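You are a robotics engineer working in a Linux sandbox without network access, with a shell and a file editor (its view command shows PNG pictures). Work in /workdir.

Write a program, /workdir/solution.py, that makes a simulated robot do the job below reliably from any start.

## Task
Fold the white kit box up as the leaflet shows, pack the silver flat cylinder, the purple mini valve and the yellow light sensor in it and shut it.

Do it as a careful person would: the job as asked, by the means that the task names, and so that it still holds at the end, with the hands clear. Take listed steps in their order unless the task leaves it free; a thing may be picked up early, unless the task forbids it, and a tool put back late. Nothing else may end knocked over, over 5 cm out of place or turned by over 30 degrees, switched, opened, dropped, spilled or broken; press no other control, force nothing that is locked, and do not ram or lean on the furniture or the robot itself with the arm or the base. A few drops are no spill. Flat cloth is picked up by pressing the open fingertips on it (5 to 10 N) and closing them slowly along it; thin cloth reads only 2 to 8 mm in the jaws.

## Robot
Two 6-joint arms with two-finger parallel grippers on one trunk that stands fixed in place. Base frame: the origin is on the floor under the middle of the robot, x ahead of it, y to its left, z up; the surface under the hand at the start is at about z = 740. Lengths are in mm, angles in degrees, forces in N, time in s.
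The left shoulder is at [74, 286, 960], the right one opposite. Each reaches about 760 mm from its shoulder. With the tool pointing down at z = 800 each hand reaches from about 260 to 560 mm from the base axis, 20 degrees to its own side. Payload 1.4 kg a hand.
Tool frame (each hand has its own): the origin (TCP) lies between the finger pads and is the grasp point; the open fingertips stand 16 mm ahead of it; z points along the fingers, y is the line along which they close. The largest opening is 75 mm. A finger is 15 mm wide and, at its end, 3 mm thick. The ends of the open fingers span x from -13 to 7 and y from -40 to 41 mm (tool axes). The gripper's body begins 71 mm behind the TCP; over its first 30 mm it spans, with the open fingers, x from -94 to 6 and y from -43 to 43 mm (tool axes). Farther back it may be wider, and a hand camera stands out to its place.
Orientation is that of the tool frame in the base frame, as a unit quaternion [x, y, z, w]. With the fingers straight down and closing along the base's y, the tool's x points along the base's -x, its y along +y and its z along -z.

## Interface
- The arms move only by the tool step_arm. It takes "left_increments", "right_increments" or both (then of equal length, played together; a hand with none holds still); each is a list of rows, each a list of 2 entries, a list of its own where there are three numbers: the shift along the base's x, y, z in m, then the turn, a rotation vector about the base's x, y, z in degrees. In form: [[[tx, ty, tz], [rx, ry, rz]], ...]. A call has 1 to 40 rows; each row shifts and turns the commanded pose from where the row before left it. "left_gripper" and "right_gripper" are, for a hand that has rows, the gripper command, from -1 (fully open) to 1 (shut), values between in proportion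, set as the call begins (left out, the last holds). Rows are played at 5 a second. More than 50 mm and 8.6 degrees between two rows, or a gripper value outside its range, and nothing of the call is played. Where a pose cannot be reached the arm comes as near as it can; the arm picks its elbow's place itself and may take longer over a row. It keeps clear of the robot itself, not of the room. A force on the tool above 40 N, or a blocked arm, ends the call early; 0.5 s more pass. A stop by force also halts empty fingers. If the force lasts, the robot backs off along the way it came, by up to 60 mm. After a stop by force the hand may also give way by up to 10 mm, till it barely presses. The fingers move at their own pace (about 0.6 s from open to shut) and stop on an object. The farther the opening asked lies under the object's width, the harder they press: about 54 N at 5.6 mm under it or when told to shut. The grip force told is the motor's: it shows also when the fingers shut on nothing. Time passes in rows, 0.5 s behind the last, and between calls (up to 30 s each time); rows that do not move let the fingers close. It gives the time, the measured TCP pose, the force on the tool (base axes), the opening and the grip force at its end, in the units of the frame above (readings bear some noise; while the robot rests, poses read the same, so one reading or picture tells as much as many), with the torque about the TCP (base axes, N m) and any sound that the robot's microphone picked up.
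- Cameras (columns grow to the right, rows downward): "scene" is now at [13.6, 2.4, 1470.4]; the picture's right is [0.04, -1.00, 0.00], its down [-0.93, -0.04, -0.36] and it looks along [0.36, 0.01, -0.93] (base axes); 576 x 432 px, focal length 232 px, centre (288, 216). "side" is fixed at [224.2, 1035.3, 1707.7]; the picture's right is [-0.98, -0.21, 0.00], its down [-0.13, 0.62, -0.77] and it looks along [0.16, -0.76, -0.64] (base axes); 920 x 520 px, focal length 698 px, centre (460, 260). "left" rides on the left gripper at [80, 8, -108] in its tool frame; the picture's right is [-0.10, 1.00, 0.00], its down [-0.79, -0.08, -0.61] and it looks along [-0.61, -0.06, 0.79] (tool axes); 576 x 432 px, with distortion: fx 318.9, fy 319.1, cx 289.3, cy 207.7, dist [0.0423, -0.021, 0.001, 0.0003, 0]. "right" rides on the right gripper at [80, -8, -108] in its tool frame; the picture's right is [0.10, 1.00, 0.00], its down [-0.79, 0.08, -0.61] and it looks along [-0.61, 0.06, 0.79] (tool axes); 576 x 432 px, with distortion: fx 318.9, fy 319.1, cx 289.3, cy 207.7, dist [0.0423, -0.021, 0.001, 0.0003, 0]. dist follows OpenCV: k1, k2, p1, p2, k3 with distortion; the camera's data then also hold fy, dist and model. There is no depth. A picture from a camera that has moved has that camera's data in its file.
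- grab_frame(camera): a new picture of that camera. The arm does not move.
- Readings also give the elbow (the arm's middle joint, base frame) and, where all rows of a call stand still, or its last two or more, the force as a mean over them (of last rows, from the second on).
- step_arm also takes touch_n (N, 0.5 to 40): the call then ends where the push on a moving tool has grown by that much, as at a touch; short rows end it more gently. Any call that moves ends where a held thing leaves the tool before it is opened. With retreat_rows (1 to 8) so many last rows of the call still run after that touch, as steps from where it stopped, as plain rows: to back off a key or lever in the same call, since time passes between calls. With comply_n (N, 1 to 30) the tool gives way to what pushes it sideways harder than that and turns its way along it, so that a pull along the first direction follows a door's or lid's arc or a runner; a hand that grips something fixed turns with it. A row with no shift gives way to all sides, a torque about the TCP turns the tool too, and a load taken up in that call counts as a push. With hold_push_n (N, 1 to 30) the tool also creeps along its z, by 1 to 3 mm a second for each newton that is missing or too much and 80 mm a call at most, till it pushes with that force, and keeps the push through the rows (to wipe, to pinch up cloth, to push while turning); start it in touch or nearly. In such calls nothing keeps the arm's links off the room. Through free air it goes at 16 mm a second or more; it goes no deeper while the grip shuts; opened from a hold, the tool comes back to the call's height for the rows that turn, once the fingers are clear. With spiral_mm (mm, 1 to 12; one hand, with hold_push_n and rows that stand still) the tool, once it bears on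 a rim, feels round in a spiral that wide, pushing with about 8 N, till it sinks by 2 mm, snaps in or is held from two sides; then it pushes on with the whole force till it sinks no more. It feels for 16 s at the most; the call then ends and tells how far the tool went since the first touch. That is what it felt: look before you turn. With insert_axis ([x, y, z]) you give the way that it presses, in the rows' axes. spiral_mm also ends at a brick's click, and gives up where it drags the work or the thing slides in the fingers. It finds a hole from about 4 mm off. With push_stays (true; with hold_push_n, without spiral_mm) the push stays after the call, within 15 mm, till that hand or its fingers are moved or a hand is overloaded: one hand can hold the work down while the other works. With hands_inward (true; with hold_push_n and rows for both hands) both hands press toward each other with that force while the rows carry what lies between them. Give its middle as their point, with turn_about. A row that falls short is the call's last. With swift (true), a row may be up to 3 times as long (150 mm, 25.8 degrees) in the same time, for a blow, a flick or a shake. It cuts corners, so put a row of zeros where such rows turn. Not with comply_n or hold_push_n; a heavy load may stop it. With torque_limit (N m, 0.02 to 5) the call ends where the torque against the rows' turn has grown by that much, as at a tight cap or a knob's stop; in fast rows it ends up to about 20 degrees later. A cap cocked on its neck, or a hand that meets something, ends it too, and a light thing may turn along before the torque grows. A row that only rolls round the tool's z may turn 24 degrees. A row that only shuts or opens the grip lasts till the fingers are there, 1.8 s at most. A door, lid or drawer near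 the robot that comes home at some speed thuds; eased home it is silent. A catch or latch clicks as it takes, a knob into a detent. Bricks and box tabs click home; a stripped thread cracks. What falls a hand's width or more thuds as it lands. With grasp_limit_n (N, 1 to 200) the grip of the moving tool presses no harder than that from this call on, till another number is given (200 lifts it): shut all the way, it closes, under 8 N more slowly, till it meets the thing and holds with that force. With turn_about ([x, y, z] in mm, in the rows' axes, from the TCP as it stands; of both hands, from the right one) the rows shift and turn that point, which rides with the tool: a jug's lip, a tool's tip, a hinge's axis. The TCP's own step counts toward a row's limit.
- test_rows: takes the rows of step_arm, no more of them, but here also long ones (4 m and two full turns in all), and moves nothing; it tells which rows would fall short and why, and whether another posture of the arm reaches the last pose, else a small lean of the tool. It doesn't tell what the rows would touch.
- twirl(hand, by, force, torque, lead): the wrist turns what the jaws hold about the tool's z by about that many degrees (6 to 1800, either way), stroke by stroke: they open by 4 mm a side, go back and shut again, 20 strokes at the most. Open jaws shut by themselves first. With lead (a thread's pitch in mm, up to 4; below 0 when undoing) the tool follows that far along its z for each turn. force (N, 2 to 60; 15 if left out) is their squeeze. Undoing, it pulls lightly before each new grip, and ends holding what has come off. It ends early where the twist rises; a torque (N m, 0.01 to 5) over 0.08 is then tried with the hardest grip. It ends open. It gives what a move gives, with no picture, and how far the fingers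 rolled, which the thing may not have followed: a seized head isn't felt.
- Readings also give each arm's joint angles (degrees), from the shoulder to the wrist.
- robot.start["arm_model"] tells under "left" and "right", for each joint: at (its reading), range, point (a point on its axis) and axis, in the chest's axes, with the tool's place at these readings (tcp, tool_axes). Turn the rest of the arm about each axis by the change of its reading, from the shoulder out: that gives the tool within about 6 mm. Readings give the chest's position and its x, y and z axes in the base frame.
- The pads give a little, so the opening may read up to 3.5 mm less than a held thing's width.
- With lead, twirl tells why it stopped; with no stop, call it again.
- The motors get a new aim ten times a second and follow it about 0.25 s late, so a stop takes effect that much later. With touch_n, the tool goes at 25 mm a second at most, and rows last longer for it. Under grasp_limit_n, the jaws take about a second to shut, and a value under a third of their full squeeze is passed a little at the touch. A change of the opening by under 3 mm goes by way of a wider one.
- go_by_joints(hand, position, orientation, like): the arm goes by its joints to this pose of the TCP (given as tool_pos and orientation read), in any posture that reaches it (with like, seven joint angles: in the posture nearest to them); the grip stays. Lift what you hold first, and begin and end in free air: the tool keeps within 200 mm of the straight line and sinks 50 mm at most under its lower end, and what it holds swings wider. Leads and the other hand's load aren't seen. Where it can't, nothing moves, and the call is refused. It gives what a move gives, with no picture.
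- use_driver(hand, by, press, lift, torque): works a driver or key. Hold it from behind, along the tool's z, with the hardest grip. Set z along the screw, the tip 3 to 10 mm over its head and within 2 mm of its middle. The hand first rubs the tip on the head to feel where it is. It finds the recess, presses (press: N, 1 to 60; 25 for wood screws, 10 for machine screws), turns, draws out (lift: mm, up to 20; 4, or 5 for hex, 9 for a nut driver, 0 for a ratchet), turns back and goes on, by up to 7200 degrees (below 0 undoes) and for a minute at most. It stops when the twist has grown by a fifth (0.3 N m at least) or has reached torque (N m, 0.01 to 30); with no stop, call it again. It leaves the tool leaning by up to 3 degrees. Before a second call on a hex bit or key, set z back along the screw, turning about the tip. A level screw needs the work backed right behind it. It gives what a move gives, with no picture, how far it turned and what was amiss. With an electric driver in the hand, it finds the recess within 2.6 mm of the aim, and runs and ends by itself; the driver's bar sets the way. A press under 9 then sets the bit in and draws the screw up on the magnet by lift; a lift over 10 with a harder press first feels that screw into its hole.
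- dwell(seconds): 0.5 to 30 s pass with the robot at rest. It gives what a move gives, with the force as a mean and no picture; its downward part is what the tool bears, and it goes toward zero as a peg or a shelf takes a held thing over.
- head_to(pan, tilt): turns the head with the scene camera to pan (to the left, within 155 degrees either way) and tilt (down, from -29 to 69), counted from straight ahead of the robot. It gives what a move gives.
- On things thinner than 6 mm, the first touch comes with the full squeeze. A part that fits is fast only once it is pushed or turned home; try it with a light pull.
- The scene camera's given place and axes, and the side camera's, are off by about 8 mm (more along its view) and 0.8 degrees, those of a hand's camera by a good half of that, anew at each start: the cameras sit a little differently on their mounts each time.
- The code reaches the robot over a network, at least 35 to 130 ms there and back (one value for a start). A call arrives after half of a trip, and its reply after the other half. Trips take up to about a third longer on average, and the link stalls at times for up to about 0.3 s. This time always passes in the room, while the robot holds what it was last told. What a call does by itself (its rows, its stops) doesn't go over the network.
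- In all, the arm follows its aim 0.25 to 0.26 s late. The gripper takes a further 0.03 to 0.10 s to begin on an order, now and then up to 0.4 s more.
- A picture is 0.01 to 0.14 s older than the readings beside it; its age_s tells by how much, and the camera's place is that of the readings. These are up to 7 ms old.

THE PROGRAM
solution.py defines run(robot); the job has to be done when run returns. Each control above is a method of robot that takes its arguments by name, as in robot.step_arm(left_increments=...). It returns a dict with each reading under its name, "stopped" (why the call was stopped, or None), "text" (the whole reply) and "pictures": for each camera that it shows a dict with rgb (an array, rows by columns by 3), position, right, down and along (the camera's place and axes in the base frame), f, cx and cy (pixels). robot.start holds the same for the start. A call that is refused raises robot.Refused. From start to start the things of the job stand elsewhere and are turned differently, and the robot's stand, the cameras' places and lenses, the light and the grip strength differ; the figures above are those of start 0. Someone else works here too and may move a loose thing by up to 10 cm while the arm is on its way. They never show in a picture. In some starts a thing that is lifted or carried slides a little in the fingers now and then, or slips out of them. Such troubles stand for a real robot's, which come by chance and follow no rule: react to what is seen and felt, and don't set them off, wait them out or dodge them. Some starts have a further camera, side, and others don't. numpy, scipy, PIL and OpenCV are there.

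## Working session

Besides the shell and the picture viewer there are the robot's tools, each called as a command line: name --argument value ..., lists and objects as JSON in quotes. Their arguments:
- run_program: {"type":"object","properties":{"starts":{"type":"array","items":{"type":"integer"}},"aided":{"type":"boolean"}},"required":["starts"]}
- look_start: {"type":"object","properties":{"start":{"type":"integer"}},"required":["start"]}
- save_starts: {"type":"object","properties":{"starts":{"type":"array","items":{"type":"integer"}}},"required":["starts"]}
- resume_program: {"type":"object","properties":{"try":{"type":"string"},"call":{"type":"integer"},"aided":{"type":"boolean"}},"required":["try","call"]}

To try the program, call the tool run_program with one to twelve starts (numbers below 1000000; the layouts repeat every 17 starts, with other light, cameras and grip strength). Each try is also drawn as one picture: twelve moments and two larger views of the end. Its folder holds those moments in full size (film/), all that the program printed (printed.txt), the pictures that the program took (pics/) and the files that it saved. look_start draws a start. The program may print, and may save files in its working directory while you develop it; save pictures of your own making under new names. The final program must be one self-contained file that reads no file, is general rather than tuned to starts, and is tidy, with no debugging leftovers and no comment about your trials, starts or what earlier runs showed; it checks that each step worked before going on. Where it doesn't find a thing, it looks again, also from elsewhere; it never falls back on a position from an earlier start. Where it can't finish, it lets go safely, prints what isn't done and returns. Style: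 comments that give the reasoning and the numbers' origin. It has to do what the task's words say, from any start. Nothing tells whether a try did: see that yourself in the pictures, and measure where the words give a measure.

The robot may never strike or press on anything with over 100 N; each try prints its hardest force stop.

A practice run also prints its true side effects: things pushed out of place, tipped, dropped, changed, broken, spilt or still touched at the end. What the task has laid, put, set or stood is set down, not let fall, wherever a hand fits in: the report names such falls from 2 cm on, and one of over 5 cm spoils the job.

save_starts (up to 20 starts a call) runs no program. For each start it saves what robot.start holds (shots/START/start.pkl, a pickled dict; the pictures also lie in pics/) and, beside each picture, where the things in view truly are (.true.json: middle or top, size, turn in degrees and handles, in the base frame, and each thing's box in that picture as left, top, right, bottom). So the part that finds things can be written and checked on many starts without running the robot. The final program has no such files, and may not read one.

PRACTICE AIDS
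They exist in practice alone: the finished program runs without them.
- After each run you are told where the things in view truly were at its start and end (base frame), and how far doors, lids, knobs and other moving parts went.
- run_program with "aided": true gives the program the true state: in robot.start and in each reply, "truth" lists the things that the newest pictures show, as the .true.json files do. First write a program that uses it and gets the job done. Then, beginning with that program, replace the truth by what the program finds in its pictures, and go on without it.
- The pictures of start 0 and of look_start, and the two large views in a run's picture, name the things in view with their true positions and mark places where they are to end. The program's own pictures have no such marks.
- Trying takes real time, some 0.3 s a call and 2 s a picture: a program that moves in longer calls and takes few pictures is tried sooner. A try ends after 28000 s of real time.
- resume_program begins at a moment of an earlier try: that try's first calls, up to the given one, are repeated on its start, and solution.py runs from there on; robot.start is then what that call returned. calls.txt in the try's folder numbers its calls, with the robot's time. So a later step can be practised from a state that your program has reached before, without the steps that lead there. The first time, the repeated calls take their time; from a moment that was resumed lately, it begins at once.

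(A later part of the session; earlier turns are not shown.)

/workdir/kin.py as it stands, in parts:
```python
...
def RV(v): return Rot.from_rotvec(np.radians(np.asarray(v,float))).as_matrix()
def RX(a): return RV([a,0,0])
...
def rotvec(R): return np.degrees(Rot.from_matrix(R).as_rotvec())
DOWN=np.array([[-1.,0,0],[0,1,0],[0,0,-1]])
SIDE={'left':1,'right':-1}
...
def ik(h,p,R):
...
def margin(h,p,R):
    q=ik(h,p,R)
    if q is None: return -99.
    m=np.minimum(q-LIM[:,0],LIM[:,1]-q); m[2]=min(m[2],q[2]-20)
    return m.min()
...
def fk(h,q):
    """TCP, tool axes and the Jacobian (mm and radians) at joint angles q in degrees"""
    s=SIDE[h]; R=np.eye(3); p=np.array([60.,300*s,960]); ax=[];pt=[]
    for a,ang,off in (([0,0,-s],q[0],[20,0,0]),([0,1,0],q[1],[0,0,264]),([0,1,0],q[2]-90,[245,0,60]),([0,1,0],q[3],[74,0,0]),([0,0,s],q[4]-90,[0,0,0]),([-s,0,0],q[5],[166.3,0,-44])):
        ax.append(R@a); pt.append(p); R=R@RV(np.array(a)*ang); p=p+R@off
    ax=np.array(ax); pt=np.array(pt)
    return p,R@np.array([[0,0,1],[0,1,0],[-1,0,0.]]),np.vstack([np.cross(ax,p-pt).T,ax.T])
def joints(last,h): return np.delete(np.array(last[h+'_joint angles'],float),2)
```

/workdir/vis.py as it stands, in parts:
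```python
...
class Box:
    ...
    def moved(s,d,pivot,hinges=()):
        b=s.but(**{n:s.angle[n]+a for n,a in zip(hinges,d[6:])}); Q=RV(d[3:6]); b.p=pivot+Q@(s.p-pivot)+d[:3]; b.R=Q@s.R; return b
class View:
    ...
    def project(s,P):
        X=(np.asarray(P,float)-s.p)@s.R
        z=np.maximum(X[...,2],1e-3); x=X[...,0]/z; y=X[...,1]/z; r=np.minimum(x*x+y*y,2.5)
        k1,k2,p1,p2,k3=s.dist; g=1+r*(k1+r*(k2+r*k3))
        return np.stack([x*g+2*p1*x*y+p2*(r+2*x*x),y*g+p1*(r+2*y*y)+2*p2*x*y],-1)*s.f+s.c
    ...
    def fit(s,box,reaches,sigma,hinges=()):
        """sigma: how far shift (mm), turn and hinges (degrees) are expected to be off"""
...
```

```bash
cd /workdir; cat > arm.py <<'E'
KP=np.array([80,80,80,10,10,10.]); FRICTION=np.array([.25,1.25,.75,.55,.55,.55]); TIP=16.
SAG=np.array([0,-4,4,-4.5,-4.6,0.])
class Arm:
    def __init__(s,hand,start):
        s.h=hand; s.give=np.zeros(6); s.point=np.array([0,0,TIP]); s.sights=[]; s.tips=None
        s.prior=np.r_[np.zeros(6),SAG[:5],-2.3*SIDE[hand],np.zeros(6)]; s.model=s.prior.copy()
        s.lead=np.array([-FRICTION,FRICTION]); s.trim=np.zeros(6)
        s.way=np.zeros(6); s.q=None; s.load=np.zeros(3); s.qcmd=None
        s.read(start); s.resync()
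        v=View(start['pictures'][hand]); s.mount=(np.array([80,8*SIDE[hand],-108.]),s.R.T@v.R)
    def read(s,r,free=False):
        s.p=np.array(r[s.h+'_tool_pos'],float); s.R=Rot.from_quat(r[s.h+'_orientation']).as_matrix()
        q=ik(s.h,s.p,s.R); qj=joints(r,s.h); q=(q+qj)/2 if q is not None and abs(q-qj).max()<.7 else qj
        if s.qcmd is not None:
            s.slid=np.where(abs(q-s.q)>.25,np.sign(q-s.q),0)
            w=1/(FRICTION*np.where(s.slid==0,.7,.4)+.05); A=np.degrees(s.jac(q).T/1000/KP[:,None])
            s.load=np.linalg.lstsq(A*w[:,None],(s.qcmd-q-s.friction(s.slid*.8))*w,rcond=None)[0]
        s.q=q; s.gap=r[s.h+'_finger_gap']; s.F=np.array(r[s.h+'_ft_force'],float)
    def friction(s,way): return s.lead.mean(0)+way*(s.lead[1]-s.lead[0])/2
    def resync(s):
        s.cmd=(s.p,s.R); s.qcmd=s.q.copy(); s.qdes=s.q.copy(); s.way[:]=0; s.trim[:]=0; s.force=np.zeros(3); s.load=np.zeros(3); s.aim=s.tip()
    def use(s,point):
        s.aim=(s.aim[0]+s.aim[1]@(np.asarray(point,float)-s.point),s.aim[1]); s.point=np.array(point,float)
    def jac(s,q):
        p,R,J=fk(s.h,q); return J[:3]+np.cross(J[3:].T,R@s.point).T
    def bend(s,q,F,model=None):
        m=s.model if model is None else model
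        return m[:6]+m[6:12]*fk(s.h,q)[2][2]/1000-s.give*(s.jac(q).T@F)/1000
    def tool(s,q,F=np.zeros(3),model=None): return fk(s.h,q+s.bend(q,F,model))[:2]
    def camera(s,q,F=np.zeros(3),model=None):
        m=s.model if model is None else model; p,R=s.tool(q,F,m)
        return p+R@(s.mount[0]+m[12:15]),R@RV(m[15:])@s.mount[1]
    def tip(s):
        p,R=s.tool(s.q,s.load); return p+R@s.point,R
    def solve(s,p,R,F=np.zeros(3)):
        q=ik(s.h,p-R@s.point,R)
        assert q is not None and margin(s.h,p-R@s.point,R)>0,('unreachable',s.h,p,q)
        return q-s.bend(q-s.bend(q,F),F)
    def command(s,q,force):
        step=(q-s.qdes)/.2; s.trim*=np.clip(1-abs(step)/10,0,1); s.way=np.clip(s.way+step,-1,1); s.qdes=q; s.force=force
        return q+s.friction(s.way)+s.trim+np.degrees(s.jac(q).T@force/1000/KP)
    def nudge(s):
        """one more command for the joints that came to rest off their aim in free air"""
        err=s.qdes-s.q; off=abs(err)*np.maximum(np.linalg.norm(s.jac(s.q),axis=0),120)/57.3>.7
        again=off&(np.sign(err)==np.sign(s.way))&(abs(s.way)>.9)
        s.trim=np.where(again,s.trim+err,np.where(off,0,s.trim)); s.way=np.where(off,np.sign(err),s.way)
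        return [s.command(s.qdes,s.force)]
    def line(s,way,step=25,ang=6):
        """joint commands along straight lines through way: (tip, axes[, force])"""
        out=[]
        for w in way:
            p,R=np.asarray(w[0],float),w[1]; F=np.asarray(w[2],float) if len(w)>2 else np.zeros(3)
            p0,R0=s.aim; F0=s.force; rv=rotvec(R@R0.T)
            n=int(max(1,np.ceil(np.linalg.norm(p-p0)/step),np.ceil(np.linalg.norm(rv)/ang),np.ceil(np.linalg.norm(F-F0)/4)))
            for t in np.arange(1,n+1)/n: out.append(s.command(s.solve(p0+t*(p-p0),RV(t*rv)@R0,F0+t*(F-F0)),F0+t*(F-F0)))
            s.aim=(p,R)
        return out
    def swing(s,p,R):
        q0,q1=s.qdes,s.solve(np.asarray(p,float),R); n=int(max(1,np.ceil((abs(q1-q0)/[4,4,5,7,7,7]).max())))
        s.aim=(np.asarray(p,float),R)
        return [s.command(q0+t*(q1-q0),np.zeros(3)) for t in np.arange(1,n+1)/n]
    def rows(s,qs):
        rows=[]
        for q in qs:
            p,R,_=fk(s.h,q); d,w=p-s.cmd[0],rotvec(R@s.cmd[1].T)
            n=int(max(1,np.ceil(np.linalg.norm(d)/48),np.ceil(np.linalg.norm(w)/8.4)))
            rows+=[[(d/n/1000).tolist(),(w/n).tolist()]]*n; s.cmd=(p,R); s.qcmd=q
        return rows
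    def misfit(s,model,box):
        """how badly a model explains the fingertips' pixels and the camera places found from the blank"""
        out=[(model-s.prior)/np.r_[[3]*6,.1,3,3,3,3,3,6,4,7,.5,.5,.5]]
        for q,p,R,weight in s.sights:
            cp,cR=s.camera(q,model=model); tp,tR=s.tool(q,model=model)
            Q=(box.R.T@cR)@R.T
            out.append(weight@np.r_[box.R.T@(tp-box.p)-(p+R@cR.T@(tp-cp)),rotvec(Q)])
        if s.tips is not None:
            view,pixels=s.tips; view.p,view.R=s.mount[0]+model[12:15],RV(model[15:])@s.mount[1]
            out.append((view.project(FINGER_ENDS)-pixels).ravel()/.4)
        return np.hstack(out)
FINGER_ENDS=np.array([[4.6,38.7,TIP],[4.6,-38.7,TIP]])
def finger_ends(view,grey):
    """pixels of the open fingers' ends; view is placed in the tool's frame"""
    out=[]
    for end in FINGER_ENDS:
        x=view.project(end); d=x-view.project(end*[1,1.03,.4]); d/=np.linalg.norm(d); n=np.array([-d[1],d[0]])
        a=np.arange(-60,45,.25); b=np.arange(-55,55,.25); X=x+a[:,None,None]*d+b[None,:,None]*n
        g=map_coordinates(grey,[X[...,1],X[...,0]],order=1); parts,_=label(g<(np.percentile(g,3)+np.median(g))/2)
        finger=parts==np.bincount(parts[0][parts[0]>0]).argmax(); i=np.nonzero(finger.sum(1)>=12)[0][-1]
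        out.append(x+a[i]*d+b[finger[i-8]].mean()*n)
    return np.array(out)
STILL=[[0,0,0],[0,0,0]]
class Stop(Exception): pass
class Rig:
    def __init__(s,robot):
        s.r=robot; s.last=robot.start; s.arm={h:Arm(h,robot.start) for h in SIDE}; s.n=0; s.log=[]; s.moves=[]
    def play(s,plans,grip=None,wait=1,**k):
        rows={h:s.arm[h].rows(q) for h,q in plans.items()}; n=max(len(r) for r in rows.values())+wait
        for h in rows: rows[h]+=[STILL]*(n-len(rows[h]))
        for h,g in (grip or {}).items(): k[h+'_gripper']=1-g/37.5
        for i in range(0,n,40):
            s.last=s.r.step_arm(**{h+'_increments':r[i:i+40] for h,r in rows.items()},**k); s.n+=1
            for a in s.arm.values(): a.read(s.last)
            for h in rows: a=s.arm[h]; s.moves.append((s.n,h,a.qcmd.copy(),a.q.copy(),a.qdes.copy(),a.way.copy(),a.force.copy(),a.F.copy()))
            if s.last['stopped'] or 'out of reach' in s.last['text'] or 'fell short' in s.last['text']:
                print('STOP',s.extra())
                for h in (s.arm if s.last['stopped'] else rows): s.arm[h].resync()
                raise Stop()
        if s.extra(): print('   note',s.extra())
        return True
    def extra(s):
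        known=('stops so far','time','left_','right_','chest','head pan','left joints allow','right joints allow')
        return [l[:250] for l in s.last['text'].split('\n') if not l.startswith(known)] or ''
    def move(s,h,*way,step=25,ang=6,gap=None,wait=1,**k):
        return s.play({h:s.arm[h].line(way,step,ang)},None if gap is None else {h:gap},wait,**k)
    def swing(s,h,p,R,gap=None,wait=1): return s.play({h:s.arm[h].swing(p,R)},None if gap is None else {h:gap},wait)
    def settle(s,h,within=1.2,tries=4):
        a=s.arm[h]
        for _ in range(tries):
            if np.linalg.norm(a.tip()[0]-a.aim[0])<within: return
            s.play({h:a.nudge()})
    def say(s,h,tag=''):
        a=s.arm[h]; p,R=a.tip(); print(s.n,h[0],tag,'tip',p,'err',p-a.aim[0],rotvec(R@a.aim[1].T),'load',a.load,'gap',a.gap)
    def pic(s,cam,tag=''):
        r=s.r.grab_frame(camera=cam); s.n+=1; s.truth=r.get('truth'); v=View(r['pictures'][cam])
        if cam in SIDE:
            a=s.arm[cam]; v.p,v.R=a.camera(a.q,a.load); v.pivot=a.tool(a.q,a.load)[0]
        s.log.append(dict(n=s.n,tag=tag,cam=cam,reply=r,last={k:v for k,v in s.last.items() if k!='pictures'},pose=(v.p,v.R,v.pivot),box=copy.deepcopy(getattr(s,'box',None).__dict__) if hasattr(s,'box') else None,
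            arms={h:dict(q=a.q.copy(),qcmd=a.qcmd.copy(),load=a.load.copy(),point=a.point.copy(),model=a.model.copy(),force=a.force.copy(),mount=a.mount) for h,a in s.arm.items()}))
        if s.truth: s.last['truth']=s.truth
        return v
    def sight(s,h):
        """one picture of the flat blank for the arm's calibration"""
        a=s.arm[h]; v=s.pic(h,'calib'); first=not a.sights
        starts=[(0,0),(4,0),(-4,0),(0,4),(0,-4)] if first else [(0,0)]
        b=max((v.fit(s.box.moved(np.r_[0,0,0,x,y,0],v.pivot),(30,20,14,10,6,4,3),[20,20,20,5,5,5]) for x,y in starts),key=lambda b:b.hits)
        print(s.n,h,'sight',b.hits,b.total,b.p-s.box.p,rotvec(b.R@s.box.R.T))
        if b.hits>70 and b.hits>.4*b.total:
            T=np.kron(np.eye(2),b.R.T); cov=T@b.cov@T.T+np.diag(np.r_[[.6]*3,[.15]*3]**2)
            a.sights.append((a.q.copy(),b.R.T@(v.p-b.p),b.R.T@v.R,np.linalg.inv(np.linalg.cholesky(cov))))
        grey=v.rgb.max(2).astype(np.float32); a.grey=np.maximum(getattr(a,'grey',0),grey)
        v=copy.copy(v); v.p,v.R=a.mount; a.tips=(v,finger_ends(v,a.grey))
        s.calibrate()
    def calibrate(s):
        arms=list(s.arm.values()); x0=np.r_[s.box.p[:2],s.box.yaw]
        def f(z): return np.hstack([a.misfit(m,Box(*z[:3])) for a,m in zip(arms,z[3:].reshape(2,-1))]+[(z[:3]-s.rough)/[10,10,1.5]])
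        r=least_squares(f,np.hstack([x0]+[a.model for a in arms]),loss='soft_l1',f_scale=2,max_nfev=8); s.box=Box(*r.x[:3])
        for a,m in zip(arms,r.x[3:].reshape(2,-1)):
            a.model=m; p,R=a.tool(a.qdes,a.force); a.aim=(p+R@a.point,R)
        s.chi=(r.fun**2).sum()
    def save(s): pickle.dump((s.log,s.moves),open('log.pkl','wb'))
    def mark(s,name):
        for a in s.arm.values(): a.grey=0; a.tips=None
        d={k:v for k,v in s.__dict__.items() if k not in('r','log','moves','last','arm','box')}
        d['arm']={h:a.__dict__ for h,a in s.arm.items()}; d['box']=s.box.__dict__
        pickle.dump(d,open(f'ck_{name}.pkl','wb')); print('CHECKPOINT',name,s.n)
def boxpose(b):
    t={x['name']:x for x in b.last['truth']}['white kit box']; return t['centre'][0],t['centre'][1],t['yaw']
TRUE={'back wall':'back','lid':'lid','lid flap':'flap','front wall':'front','wall top':'top','inner wall':'inner'}
for _k,_s in(('right','+'),('left','-')): TRUE.update({_k+' side':'side'+_s,_k+' front ear':'fear'+_s,_k+' back ear':'bear'+_s,_k+' lid wing':'wing'+_s})
def ang(b): return {TRUE[t['name'][14:]]:t['now'] for t in b.last['truth'] if 'now' in t}
def state(b,m=1.5):
    t={x['name']:x for x in b.last['truth']}.get('white kit box',{})
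    return f"box {t.get('centre')} {t.get('yaw')} {t.get('tilt') or ''} "+' '.join(f'{k}={v:.0f}' for k,v in sorted(ang(b).items()) if abs(v)>m)
_f=open('log.txt','w')
def print(*a): _f.write(' '.join(str(x) for x in a)+'\n'); _f.flush()
def run(robot):
    if RESUME:
        import base64
        d=pickle.loads(base64.b64decode(RESUME)); b=Rig.__new__(Rig); b.__dict__=d; b.r=robot; b.log=[]; b.moves=[]; b.last=robot.start
        for h in SIDE: a=Arm.__new__(Arm); a.__dict__=d['arm'][h]; b.arm[h]=a
        x=Box(0,0,0); x.__dict__=d['box']; b.box=x
    else: b=Rig(robot)
    try: main(b)
    except (Stop,AssertionError) as e: print('END',repr(e)); b.pic('side')
    except Exception:
        import traceback; print(traceback.format_exc())
    finally: b.save()
E
cat > mk <<'E'
#!/bin/bash
# mk [run_number checkpoint_name]: build solution.py for an experiment
cd /workdir
( cat kin.py vis.py
if [ -n "$1" ]; then echo "RESUME='$(base64 -w0 runs/$1*/ck_$2.pkl)'"; grep "CHECKPOINT $2 " runs/$1*/log.txt >&2; ls -d runs/$1* >&2; else echo "RESUME=None"; fi
cat arm.py e.py ) > solution.py; python3 -m py_compile solution.py
E
chmod +x mk
cat > e.py <<'E'
def calib(b):
    b.rough=np.array(boxpose(b))+[5,-5,1]; b.box=Box(*b.rough)
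    L,Rr=b.arm['left'],b.arm['right']
    park={h:([250,420*SIDE[h],960],tool(30*SIDE[h])) for h in SIDE}
    b.play({h:b.arm[h].swing(*park[h]) for h in SIDE})
    for h in ('right','left'):
        s=SIDE[h]; c=b.box.p+[0,70,0]
        for (u,v,z),R in [((-40,150,190),tool(-s*40,5)),((60,160,110),tool(-s*90,20)),((-110,150,100),tool(-s*90,20)),((-60,230,80),RX(-s*45)@DOWN),((60,200,70),RX(-s*35)@DOWN),((-60,60,90),RX(-s*20)@DOWN),((0,40,110),tool(-s*45,25,s*60)),((-40,170,70),tool(-s*30,-5))]:
            p=c+[u,s*v,z]
            if margin(h,p-R@[0,0,16],R)<4: print('skip',u,v,z); continue
            b.swing(h,p,R); b.say(h); b.settle(h); b.say(h); b.sight(h)
        print(h,b.arm[h].model,b.chi,b.box.p,b.box.yaw)
        b.swing(h,*park[h])
    b.mark('calib')
def main(b):
    calib(b)
    print(b.log[0]['reply'].keys(),b.log[0]['reply']['text'])
E
./mk
```

```text
(no output)
```

run_program --starts '[0]' --aided true

```text
start 0: the program ran to its end; ended at 131 s after 76 calls; force stops 0; side effects: none; picture: runs/024_start0/film.png
truly, at the start (base frame, mm): white kit box middle [336.0, -121.0, 741.0], turned -1.0 degrees; silver flat cylinder middle [525.0, 406.0, 749.0], turned 67.0 degrees; white kit box inside top [336.0, -119.0, 743.0], turned -1.0 degrees; purple mini valve middle [571.0, -339.0, 749.0], turned -53.0 degrees; yellow light sensor middle [548.0, -484.0, 749.0], turned 134.0 degrees; white kit box left lid wing middle [234.0, 90.0, 741.0], turned to 0.0 degrees (shut 90.0, open 0.0); white kit box left back ear middle [223.0, -14.0, 741.0], turned to 0.0 degrees (shut 90.0, open 0.0); white kit box lid middle [340.0, 85.0, 741.0], turned to 0.0 degrees (shut 90.0, open 0.0); white kit box back wall middle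 [338.0, -15.0, 741.0], turned to -0.0 degrees (shut 90.0, open 0.0); white kit box lid flap middle [341.0, 181.0, 741.0], turned to 0.0 degrees (shut 90.0, open 0.0); white kit box left side middle [221.0, -119.0, 741.0], turned to 0.0 degrees (shut 90.0, open 0.0); white kit box right lid wing middle [445.0, 87.0, 741.0], turned to 0.0 degrees (shut 90.0, open 0.0); white kit box right back ear middle [453.0, -17.0, 741.0], turned to 0.0 degrees (shut 90.0, open 0.0); white kit box right side middle [452.0, -123.0, 741.0], turned to 0.0 degrees (shut 90.0, open 0.0); white kit box left front ear middle [219.0, -227.0, 741.0], turned to -0.0 degrees (shut 90.0, open 0.0); white kit box inner wall middle [334.0, -281.0, 741.0], turned to 0.0 degrees (shut 90.0, open 0.0)
truly, at the end (base frame, mm): white kit box middle [336.0, -121.0, 741.0], turned -1.0 degrees; silver flat cylinder middle [525.0, 406.0, 749.0], turned 67.0 degrees; white kit box inside top [336.0, -119.0, 743.0], turned -1.0 degrees; purple mini valve middle [571.0, -339.0, 749.0], turned -53.0 degrees; yellow light sensor middle [548.0, -484.0, 749.0], turned 134.0 degrees; white kit box inner wall middle [334.0, -281.0, 741.0], turned to 0.0 degrees (shut 90.0, open 0.0); white kit box wall top middle [334.0, -254.0, 741.0], turned to -0.0 degrees (shut 90.0, open 0.0); white kit box left front ear middle [219.0, -227.0, 741.0], turned to -0.0 degrees (shut 90.0, open 0.0); white kit box front wall middle [335.0, -227.0, 741.0], turned to -0.0 degrees (shut 90.0, open 0.0); white kit box lid flap middle [341.0, 181.0, 741.0], turned to 0.0 degrees (shut 90.0, open 0.0); white kit box right front ear middle [450.0, -230.0, 741.0], turned to -0.0 degrees (shut 90.0, open 0.0); white kit box left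 side middle [221.0, -119.0, 741.0], turned to 0.0 degrees (shut 90.0, open 0.0); white kit box left lid wing middle [234.0, 90.0, 741.0], turned to 0.0 degrees (shut 90.0, open 0.0); white kit box lid middle [340.0, 85.0, 741.0], turned to 0.0 degrees (shut 90.0, open 0.0); white kit box right side middle [452.0, -123.0, 741.0], turned to 0.0 degrees (shut 90.0, open 0.0)
truly, parts that move: white kit box left lid wing turns from 90 (shut) to 0 (open) degrees: 0 at the start, 0 to 0 on the way, 0 at the end; white kit box left back ear turns from 90 (shut) to 0 (open) degrees: 0 at the start, 0 to 0 on the way, 0 at the end; white kit box lid turns from 90 (shut) to 0 (open) degrees: 0 at the start, 0 to 0 on the way, 0 at the end; white kit box back wall turns from 90 (shut) to 0 (open) degrees: -0 at the start, -0 to -0 on the way, -0 at the end; white kit box lid flap turns from 90 (shut) to 0 (open) degrees: 0 at the start, 0 to 0 on the way, 0 at the end; white kit box left side turns from 90 (shut) to 0 (open) degrees: 0 at the start, 0 to 0 on the way, 0 at the end; white kit box right lid wing turns from 90 (shut) to 0 (open) degrees: 0 at the start, 0 to 0 on the way, 0 at the end; white kit box right back ear turns from 90 (shut) to 0 (open) degrees: 0 at the start, 0 to 0 on the way, 0 at the end
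```

```bash
cd /workdir; ./lg
```

```text
2 r tip [298.8 -205. 928.5] err [-2.2 1. -3. ] [-0.1 0.7 -0.1] load [0.2 -0.1 0.6] gap 75.0
6 r tip [301.2 -205.7 928.4] err [0.2 0.3 -3.1] [-0.2 0.6 0. ] load [0.2 -0. -1.2] gap 75.0
7 right sight 383 446 [12.7 -3.3 -4.5] [-2.1 -1.3 -3.9]
8 r tip [400.2 -216.8 849.7] err [-0.8 -0.8 -1.8] [-0.2 0.6 -0.3] load [0.2 0.2 0. ] gap 75.0
9 r tip [401.2 -216.2 850.5] err [0.2 -0.2 -1. ] [0. 0.2 0.1] load [0.4 0.3 0.2] gap 75.0
10 right sight 331 419 [-8.7 3.4 -3.5] [-2.1 1.2 0.3]
11 r tip [230.9 -206. 841.8] err [-0.1 -0. 0.3] [0. -0.2 0.1] load [0.1 0. -0.2] gap 75.0
11 r tip [230.9 -206. 841.8] err [-0.1 -0. 0.3] [0. -0.2 0.1] load [0.1 0. -0.2] gap 75.0
12 right sight 291 351 [0.3 0.8 2.1] [-0.3 -0.1 0. ]
13 r tip [280.9 -286.5 819.2] err [-0.1 -0.5 -2.3] [-0.3 0.4 0. ] load [0.3 -0.6 1.5] gap 75.0
17 r tip [280.8 -286.4 822.2] err [-0.2 -0.4 0.7] [-0.3 0.2 -0.1] load [1. -2.2 2.2] gap 75.0
18 right sight 352 424 [-10.7 1.2 -3.1] [-0.5 1.7 0.3]
19 r tip [400.8 -253.5 810.3] err [-0.2 2.5 -1.2] [0.3 -0.3 0.3] load [-0.2 -1.1 1.3] gap 75.0
23 r tip [400. -257. 809.8] err [-1. -1. -1.7] [-0.4 0.3 -0. ] load [0.4 -0.9 0.7] gap 75.0
24 right sight 253 264 [-0.3 -0.1 1. ] [0.1 0.4 0.2]
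25 r tip [279.1 -115.8 832.9] err [-1.9 0.2 1.4] [0.2 0.3 0.2] load [0.3 0.3 -1.2] gap 75.0
28 r tip [281.5 -116.4 832.5] err [0.5 -0.4 1. ] [-0.4 -0. -0.2] load [0. -0.5 0.6] gap 75.0
29 right sight 241 367 [-0.4 1.9 1.4] [0.4 0.1 0.1]
30 r tip [339.5 -98.3 852.1] err [-1.5 -2.3 0.6] [0.1 0.4 -0.4] load [-0.1 0.1 1.3] gap 75.0
33 r tip [340.8 -95.6 852.1] err [-0.2 0.4 0.6] [0.2 0.1 0.2] load [1. 0.2 -1. ] gap 75.0
34 right sight 211 275 [-0.4 -2.3 0.9] [0. 0.2 -0.2]
35 r tip [299.3 -225.9 809.7] err [-1.7 0.1 -1.8] [-0.1 0.2 0.2] load [0.2 0. 1.7] gap 75.0
37 r tip [302.1 -226.3 811.5] err [1.1 -0.3 0. ] [0. -0.2 -0.4] load [0.5 -0.1 2. ] gap 75.0
38 right sight 240 384 [0.9 -1. 0.4] [-0. -0. 0.]
right [-1.2 -0.3 0. 0.6 -2.9 -3.9 -0. -0.7 -1.6 -2.9 -0.1 3.1 0.6 3.3 -2.5 0.1 -0.1 -0.3] 57.70139505756235 [332.5 -120. 741.5] -0.9170883878008992
40 l tip [288.9 97.3 928.7] err [-3.6 -2.7 -2.8] [-0.3 1.2 -0.1] load [0.8 0.5 0.9] gap 75.0
41 l tip [292.4 99.3 931.5] err [-0.1 -0.7 0. ] [-0.2 0.1 0.4] load [0.5 -0.2 2.2] gap 75.0
42 left sight 377 479 [-3.5 -3.1 -0.9] [-0.8 1.9 -1.6]
43 l tip [390.4 111.9 848.6] err [-2.1 1.9 -2.9] [0.8 0.7 0.5] load [0.3 -0.5 -0.3] gap 75.0
46 l tip [392.3 109.7 852.2] err [-0.2 -0.3 0.7] [0. -0. 0.] load [0.1 0.9 3.3] gap 75.0
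47 left sight 363 451 [4.3 1.1 3. ] [-0.8 1. -0.5]
48 l tip [221.2 101.4 842.4] err [-1.3 1.4 0.9] [0.1 -0.1 -0. ] load [0.2 -0.2 -0.2] gap 75.0
52 l tip [223.6 99.5 844.1] err [1.1 -0.5 2.6] [-0.4 -0.5 -0.2] load [0.1 0.2 1.2] gap 75.0
53 left sight 317 414 [1.1 -4. 2.3] [-0.2 0.5 -0.4]
54 l tip [272.4 181.7 817.7] err [-0.1 1.7 -3.8] [0.7 0.2 -0.1] load [0.2 0.4 1.5] gap 75.0
58 l tip [274.1 180.2 822.5] err [1.6 0.1 1. ] [-0.2 -0.2 0.3] load [-0.6 1.8 1.1] gap 75.0
59 left sight 375 439 [-4.8 1.9 -7.6] [0.9 0.8 -0.2]
60 l tip [391.5 149.3 810.7] err [-1. -0.8 -0.8] [-0.3 -0.2 -0.2] load [-0.4 0.4 -0. ] gap 75.0
61 l tip [391.4 149.8 811.1] err [-1.1 -0.2 -0.4] [-0.2 0.3 -0.1] load [-0.4 -0.1 -1.2] gap 75.0
62 left sight 267 272 [-2.7 -1.2 0. ] [0.1 0.3 -0.3]
63 l tip [269.1 9.6 831.3] err [-3.4 -0.4 -0.2] [-0.3 0.2 -0.3] load [0.4 0.9 1. ] gap 75.0
66 l tip [272.4 10.1 832.4] err [-0.1 0.1 0.9] [0.1 0. 0.2] load [-0.1 1. 2.6] gap 75.0
67 left sight 306 381 [-1.3 -0.2 1. ] [-0.3 0.5 -0.2]
68 l tip [330. -7.4 849.9] err [-2.5 2.6 -1.6] [0.2 0.4 0.2] load [-0.4 0.2 2. ] gap 75.0
70 l tip [332.9 -10.9 851.4] err [0.4 -0.9 -0.1] [-0.2 -0.1 0.1] load [-0.5 0.3 2.2] gap 75.0
71 left sight 301 373 [-1.3 -0.3 1.1] [-0.1 0. -0. ]
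72 l tip [290.7 120.2 809.1] err [-1.8 0.2 -2.4] [0.4 0.2 -0.4] load [0.4 -0.2 2.1] gap 75.0
74 l tip [291.9 120.2 811.5] err [-0.6 0.2 -0. ] [0. 0.2 0.1] load [-0.2 -0.5 1.3] gap 75.0
75 left sight 295 400 [-2.5 -0.6 -0.2] [0. 0.3 -0.3]
left [1.3 -0.5 0. -0.7 2.3 2.2 0. -0.8 0.1 -4.1 1.2 -2. -0.1 -0.6 0.6 0.1 0.1 0.2] 105.53475929060006 [334.9 -122.6 741.5] -1.6923796981963029
CHECKPOINT calib 76
dict_keys(['stopped', 'text', 'taken', 'truth', 'pictures']) taken
```

```bash
cd /workdir; cat > t.py <<'E'
exec(open('kin.py').read())
np.set_printoptions(precision=2)
log,moves=pickle.load(open('runs/024_start0/log.pkl','rb'))
prev={}
for n,h,qc,q,qd,way,f,F in moves:
    if h in prev and h=='right': print(n,h[0],'dq',np.clip(q-prev[h],-9,9),'cmd-q',qc-q,'err',q-qd)
    prev[h]=q
print(log[3]['reply']['taken'],log[3]['last']['time'])
E
python3 t.py
```

```text
2 r dq [ 9.    3.24  3.5  -9.   -1.27 -9.  ] cmd-q [ 0.04  0.8   0.47 -0.52 -0.36 -0.86] err [ 0.21  0.45  0.28 -0.03 -0.19  0.31]
3 r dq [-0.23 -1.06 -0.13  0.02 -0.03 -0.22] cmd-q [-0.23 -0.63 -0.9  -0.55 -0.33 -0.64] err [-0.02 -0.62  0.15 -0.   -0.22  0.09]
4 r dq [ 0.03  1.21 -0.14  0.    0.4  -0.09] cmd-q [-0.25  0.65 -0.91 -0.55  0.37 -0.55] err [0.   0.6  0.01 0.   0.18 0.  ]
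5 r dq [ 0.08 -0.77 -0.13 -0.07  0.09  0.03] cmd-q [-0.33 -1.08 -0.79 -0.49  0.28 -0.58] err [ 0.08 -0.17 -0.11 -0.06  0.27  0.03]
6 r dq [-0.11  0.99  0.01  0.01 -0.36 -0.06] cmd-q [-0.22  0.43  0.85 -0.5  -0.46 -0.53] err [-0.03  0.82 -0.1  -0.05 -0.09 -0.02]
8 r dq [-9.    9.   -2.63 -9.   -9.   -9.  ] cmd-q [-0.22  0.81 -0.55 -0.81 -0.69 -0.83] err [-0.03  0.44 -0.2   0.26  0.14  0.28]
9 r dq [-0.02 -0.16  0.06 -0.19 -0.18 -0.4 ] cmd-q [-0.2  -1.53  0.9  -0.88 -0.5  -0.44] err [-0.05  0.28 -0.15  0.07 -0.05 -0.11]
11 r dq [ 9.   -9.    9.   -8.64  2.65  9.  ] cmd-q [ 0.21 -1.01  0.65 -0.56  0.53  0.67] err [ 0.04 -0.24  0.1   0.01  0.02 -0.12]
13 r dq [-9.  9. -9.  9. -9.  9.] cmd-q [-0.35  0.86 -0.68  0.87 -0.95  0.24] err [ 0.1   0.39 -0.07 -0.32  0.4   0.31]
14 r dq [-0.06 -0.29 -0.18  0.39 -0.58 -0.06] cmd-q [-0.29 -1.34 -0.51  0.8  -0.76  0.3 ] err [ 0.04  0.09 -0.24  0.07 -0.18  0.25]
15 r dq [-0.04 -0.16  0.63  0.09 -0.17  0.02] cmd-q [-0.25 -1.19  0.36  0.71 -0.6   0.28] err [-0.   -0.06  0.39  0.16 -0.35  0.27]
16 r dq [ 0.02 -0.05 -0.4   0.06  0.11  0.04] cmd-q [-0.27 -1.14 -0.74  0.65  0.79  0.24] err [ 0.02 -0.11 -0.01  0.22 -0.24  0.31]
17 r dq [ 0.01 -0.12  0.   -0.11  0.49 -0.02] cmd-q [-0.28 -1.02 -0.74 -0.66  0.53  0.26] err [ 0.03 -0.23 -0.01  0.11  0.25  0.29]
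19 r dq [ 9.    9.   -9.   -3.11  6.05  9.  ] cmd-q [-0.03  1.28 -1.19  0.09  0.87  0.64] err [ 0.28 -0.03  0.44 -0.64 -0.32 -0.09]
20 r dq [-0.29  0.21 -0.73  0.46  0.49  0.11] cmd-q [-0.24  1.07 -0.9   0.73  0.7   0.53] err [-0.01  0.18 -0.29 -0.18  0.17  0.02]
21 r dq [-0.03 -0.08  0.49  0.36 -0.03 -0.01] cmd-q [-0.22 -1.35  0.55  0.55  0.73  0.54] err [-0.03  0.1   0.2   0.18  0.14  0.01]
22 r dq [-0.01  0.01 -0.43 -0.14  0.03  0.02] cmd-q [-0.21 -1.36 -0.52 -0.59  0.7   0.52] err [-0.04  0.11 -0.23  0.04  0.18  0.03]
23 r dq [ 0.02  0.03  0.34 -0.09  0.23  0.03] cmd-q [-0.23 -1.39  0.64 -0.5   0.47  0.49] err [-0.02  0.14  0.11 -0.05  0.4   0.06]
25 r dq [ 9. -9.  9. -9.  9.  9.] cmd-q [ 0.22 -0.98  0.7  -0.98  0.86  0.68] err [ 0.03 -0.27  0.05  0.43 -0.31 -0.13]
26 r dq [ 0.08  0.38  0.52 -0.95  0.42  0.4 ] cmd-q [ 0.14  1.14  0.18 -0.45  0.74  0.28] err [ 0.11  0.11  0.57 -0.52  0.12  0.27]
27 r dq [ 0.02  0.16 -0.08 -0.06  0.05 -0.04] cmd-q [ 0.12  0.98 -1.24  1.14  0.69  0.32] err [ 0.13  0.27  0.49 -0.59  0.17  0.23]
28 r dq [-0.06 -0.38 -0.75  1.01  0.2   0.04] cmd-q [ 0.18 -1.14 -0.99  0.72  0.49  0.28] err [ 0.07 -0.11 -0.25  0.42  0.37  0.27]
30 r dq [ 9.   -7.68  4.21 -9.    9.   -9.  ] cmd-q [ 0.5  -0.83  0.55 -1.08  0.77 -0.86] err [-0.25 -0.42  0.14  0.53 -0.22  0.31]
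31 r dq [ 0.3   0.89  0.01 -0.76  0.38 -0.38] cmd-q [ 0.46  0.78 -0.9  -0.84  0.61 -0.48] err [ 0.05  0.47  0.15 -0.24  0.16 -0.07]
32 r dq [ 0.11 -0.47 -0.64  0.44  0.19 -0.02] cmd-q [ 0.35 -1.25 -0.4   0.34  0.42 -0.46] err [ 0.15 -0.   -0.49  0.21  0.34 -0.09]
33 r dq [-0.21 -0.09  0.43 -0.07 -0.61 -0.03] cmd-q [-0.19 -1.15  0.81 -0.69 -0.29 -0.43] err [-0.06 -0.1  -0.06  0.14 -0.26 -0.12]
35 r dq [-9.    9.   -9.    9.    2.58  9.  ] cmd-q [-0.41  1.1  -1.12  0.85  0.56  0.57] err [ 0.16  0.15  0.37 -0.3  -0.01 -0.02]
36 r dq [ 0.01 -0.52 -0.26  0.47  0.12  0.22] cmd-q [-0.41 -0.88 -1.22  0.67  0.43  0.35] err [ 0.16 -0.37  0.1   0.17  0.12  0.2 ]
37 r dq [-0.32  0.34 -0.15 -0.31 -0.09  0.01] cmd-q [-0.26  1.27 -1.17 -0.41  0.53  0.34] err [-0.15 -0.02 -0.05 -0.14  0.02  0.21]
39 r dq [-9.   -9.   -9.    9.   -1.13  7.89] cmd-q [ 0.25 -0.95 -0.56  0.3  -0.29  0.99] err [-0.5  -0.3  -0.19  0.25 -0.26 -0.44]
 28.3
```

```bash
cd /workdir; python3 - <<'E'
import json
for k in range(17):
    T={t['name']:t for t in json.load(open(f'shots/{k}/pics/000_scene.true.json'))['things']}
    print(k,[(T[n]['centre'][:2],T[n]['yaw']) if n in T else None for n in('white kit box','silver flat cylinder','purple mini valve','yellow light sensor')])
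E
python3 - <<'E'
import re
s=open('/workdir/arm.py').read()
s=s.replace("""for t in np.arange(1,n+1)/n: out.append(s.command(s.solve(p0""","""for t in steps(n,w is way[-1] and np.linalg.norm(p-p0)/n>8): out.append(s.command(s.solve(p0""")
s=s.replace("for t in np.arange(1,n+1)/n]","for t in steps(n,True)]")
s=s.replace("class Arm:","""def steps(n,ease):
    return (np.r_[np.arange(1,n),n-.45,n-.15,n] if ease else np.arange(1,n+1))/n
class Arm:""")
s=s.replace("def settle(s,h,within=1.2,tries=4)","def settle(s,h,within=1.8,tries=3)")
open('/workdir/arm.py','w').write(s)
s=open('/workdir/e.py').read()
s=s[:s.index('def main')].replace("b.say(h); b.settle(h); b.say(h);","b.say(h);")
open('/workdir/common.py','w').write(s)
E
sed -i 's/cat arm.py e.py/cat arm.py common.py e.py/' mk
cat > e.py <<'E'
def main(b):
    calib(b)
    park={h:([250,420*SIDE[h],960],tool(30*SIDE[h])) for h in SIDE}
    for h in ('right','left'):
        s=SIDE[h]
        for uv,R in [((-40,-70) if s<0 else (-70,110),tool(-s*45,10)),((40,-70) if s<0 else (60,110),RX(-s*35)@DOWN),((-60,-90) if s<0 else (-70,120),tool(-s*90,25))]:
            p=b.box.on('base',[*uv,1.5])
            b.swing(h,p+[0,0,40],R,gap=0); b.move(h,(p+[0,0,10],R)); b.pic(h,'free')
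            for F in ([0,0,-5],[0,0,-18],[7,0,-18],[-7,0,-18],[0,7,-18],[0,-7,-18]):
                b.move(h,(p,R,F),step=4); b.pic(h,'load'); b.say(h,F)
            b.move(h,(p,R,[0,0,-5]),(p+[0,0,80],R))
        b.swing(h,*park[h])
E
./mk
```

```text
0 [([336.0, -121.0], -1.0), ([525.0, 406.0], 67.0), ([571.0, -339.0], -53.0), ([548.0, -484.0], 134.0)]
1 [([361.0, -165.0], 17.0), ([340.0, 213.0], -105.0), ([221.0, -440.0], -33.0), ([432.0, -480.0], 3.0)]
2 [([390.0, -73.0], -13.0), ([456.0, 459.0], -155.0), ([542.0, -310.0], 167.0), ([410.0, -438.0], -159.0)]
3 [([457.0, -3.0], -20.0), ([665.0, 311.0], 170.0), ([536.0, -342.0], -178.0), ([480.0, -275.0], -21.0)]
4 [([324.0, -35.0], -157.0), ([293.0, 281.0], -16.0), ([448.0, -438.0], -86.0), ([474.0, -546.0], -90.0)]
5 [([493.0, -190.0], -17.0), ([338.0, 274.0], -35.0), ([569.0, -447.0], -62.0), ([373.0, -406.0], -100.0)]
6 [([300.0, -13.0], -24.0), ([227.0, 378.0], -116.0), ([503.0, -236.0], -118.0), ([327.0, -366.0], 58.0)]
7 [([324.0, -52.0], 33.0), ([463.0, 328.0], -22.0), ([412.0, -339.0], 96.0), ([331.0, -421.0], 110.0)]
8 [([514.0, 21.0], 19.0), ([426.0, 498.0], 175.0), ([614.0, -292.0], 3.0), ([417.0, -302.0], 24.0)]
9 [([349.0, -75.0], 2.0), ([301.0, 320.0], -109.0), ([376.0, -560.0], -61.0), ([538.0, -286.0], 55.0)]
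10 [([361.0, -88.0], 20.0), ([465.0, 328.0], -55.0), ([432.0, -361.0], -96.0), ([320.0, -408.0], 22.0)]
11 [([479.0, -99.0], -136.0), ([380.0, 427.0], -16.0), ([409.0, -312.0], -151.0), ([374.0, -413.0], 142.0)]
12 [([368.0, -83.0], 25.0), ([475.0, 228.0], 171.0), ([423.0, -385.0], 94.0), ([324.0, -333.0], 62.0)]
13 [([363.0, -124.0], -13.0), ([399.0, 359.0], 74.0), ([303.0, -345.0], -53.0), ([538.0, -354.0], 138.0)]
14 [([322.0, -9.0], -138.0), ([317.0, 239.0], -30.0), ([470.0, -418.0], -152.0), ([377.0, -485.0], -18.0)]
15 [([437.0, -46.0], -165.0), ([268.0, 185.0], 145.0), ([398.0, -374.0], 160.0), ([263.0, -436.0], -113.0)]
16 [([479.0, -164.0], 7.0), ([405.0, 323.0], -18.0), ([364.0, -378.0], 179.0), ([327.0, -501.0], -94.0)]
```

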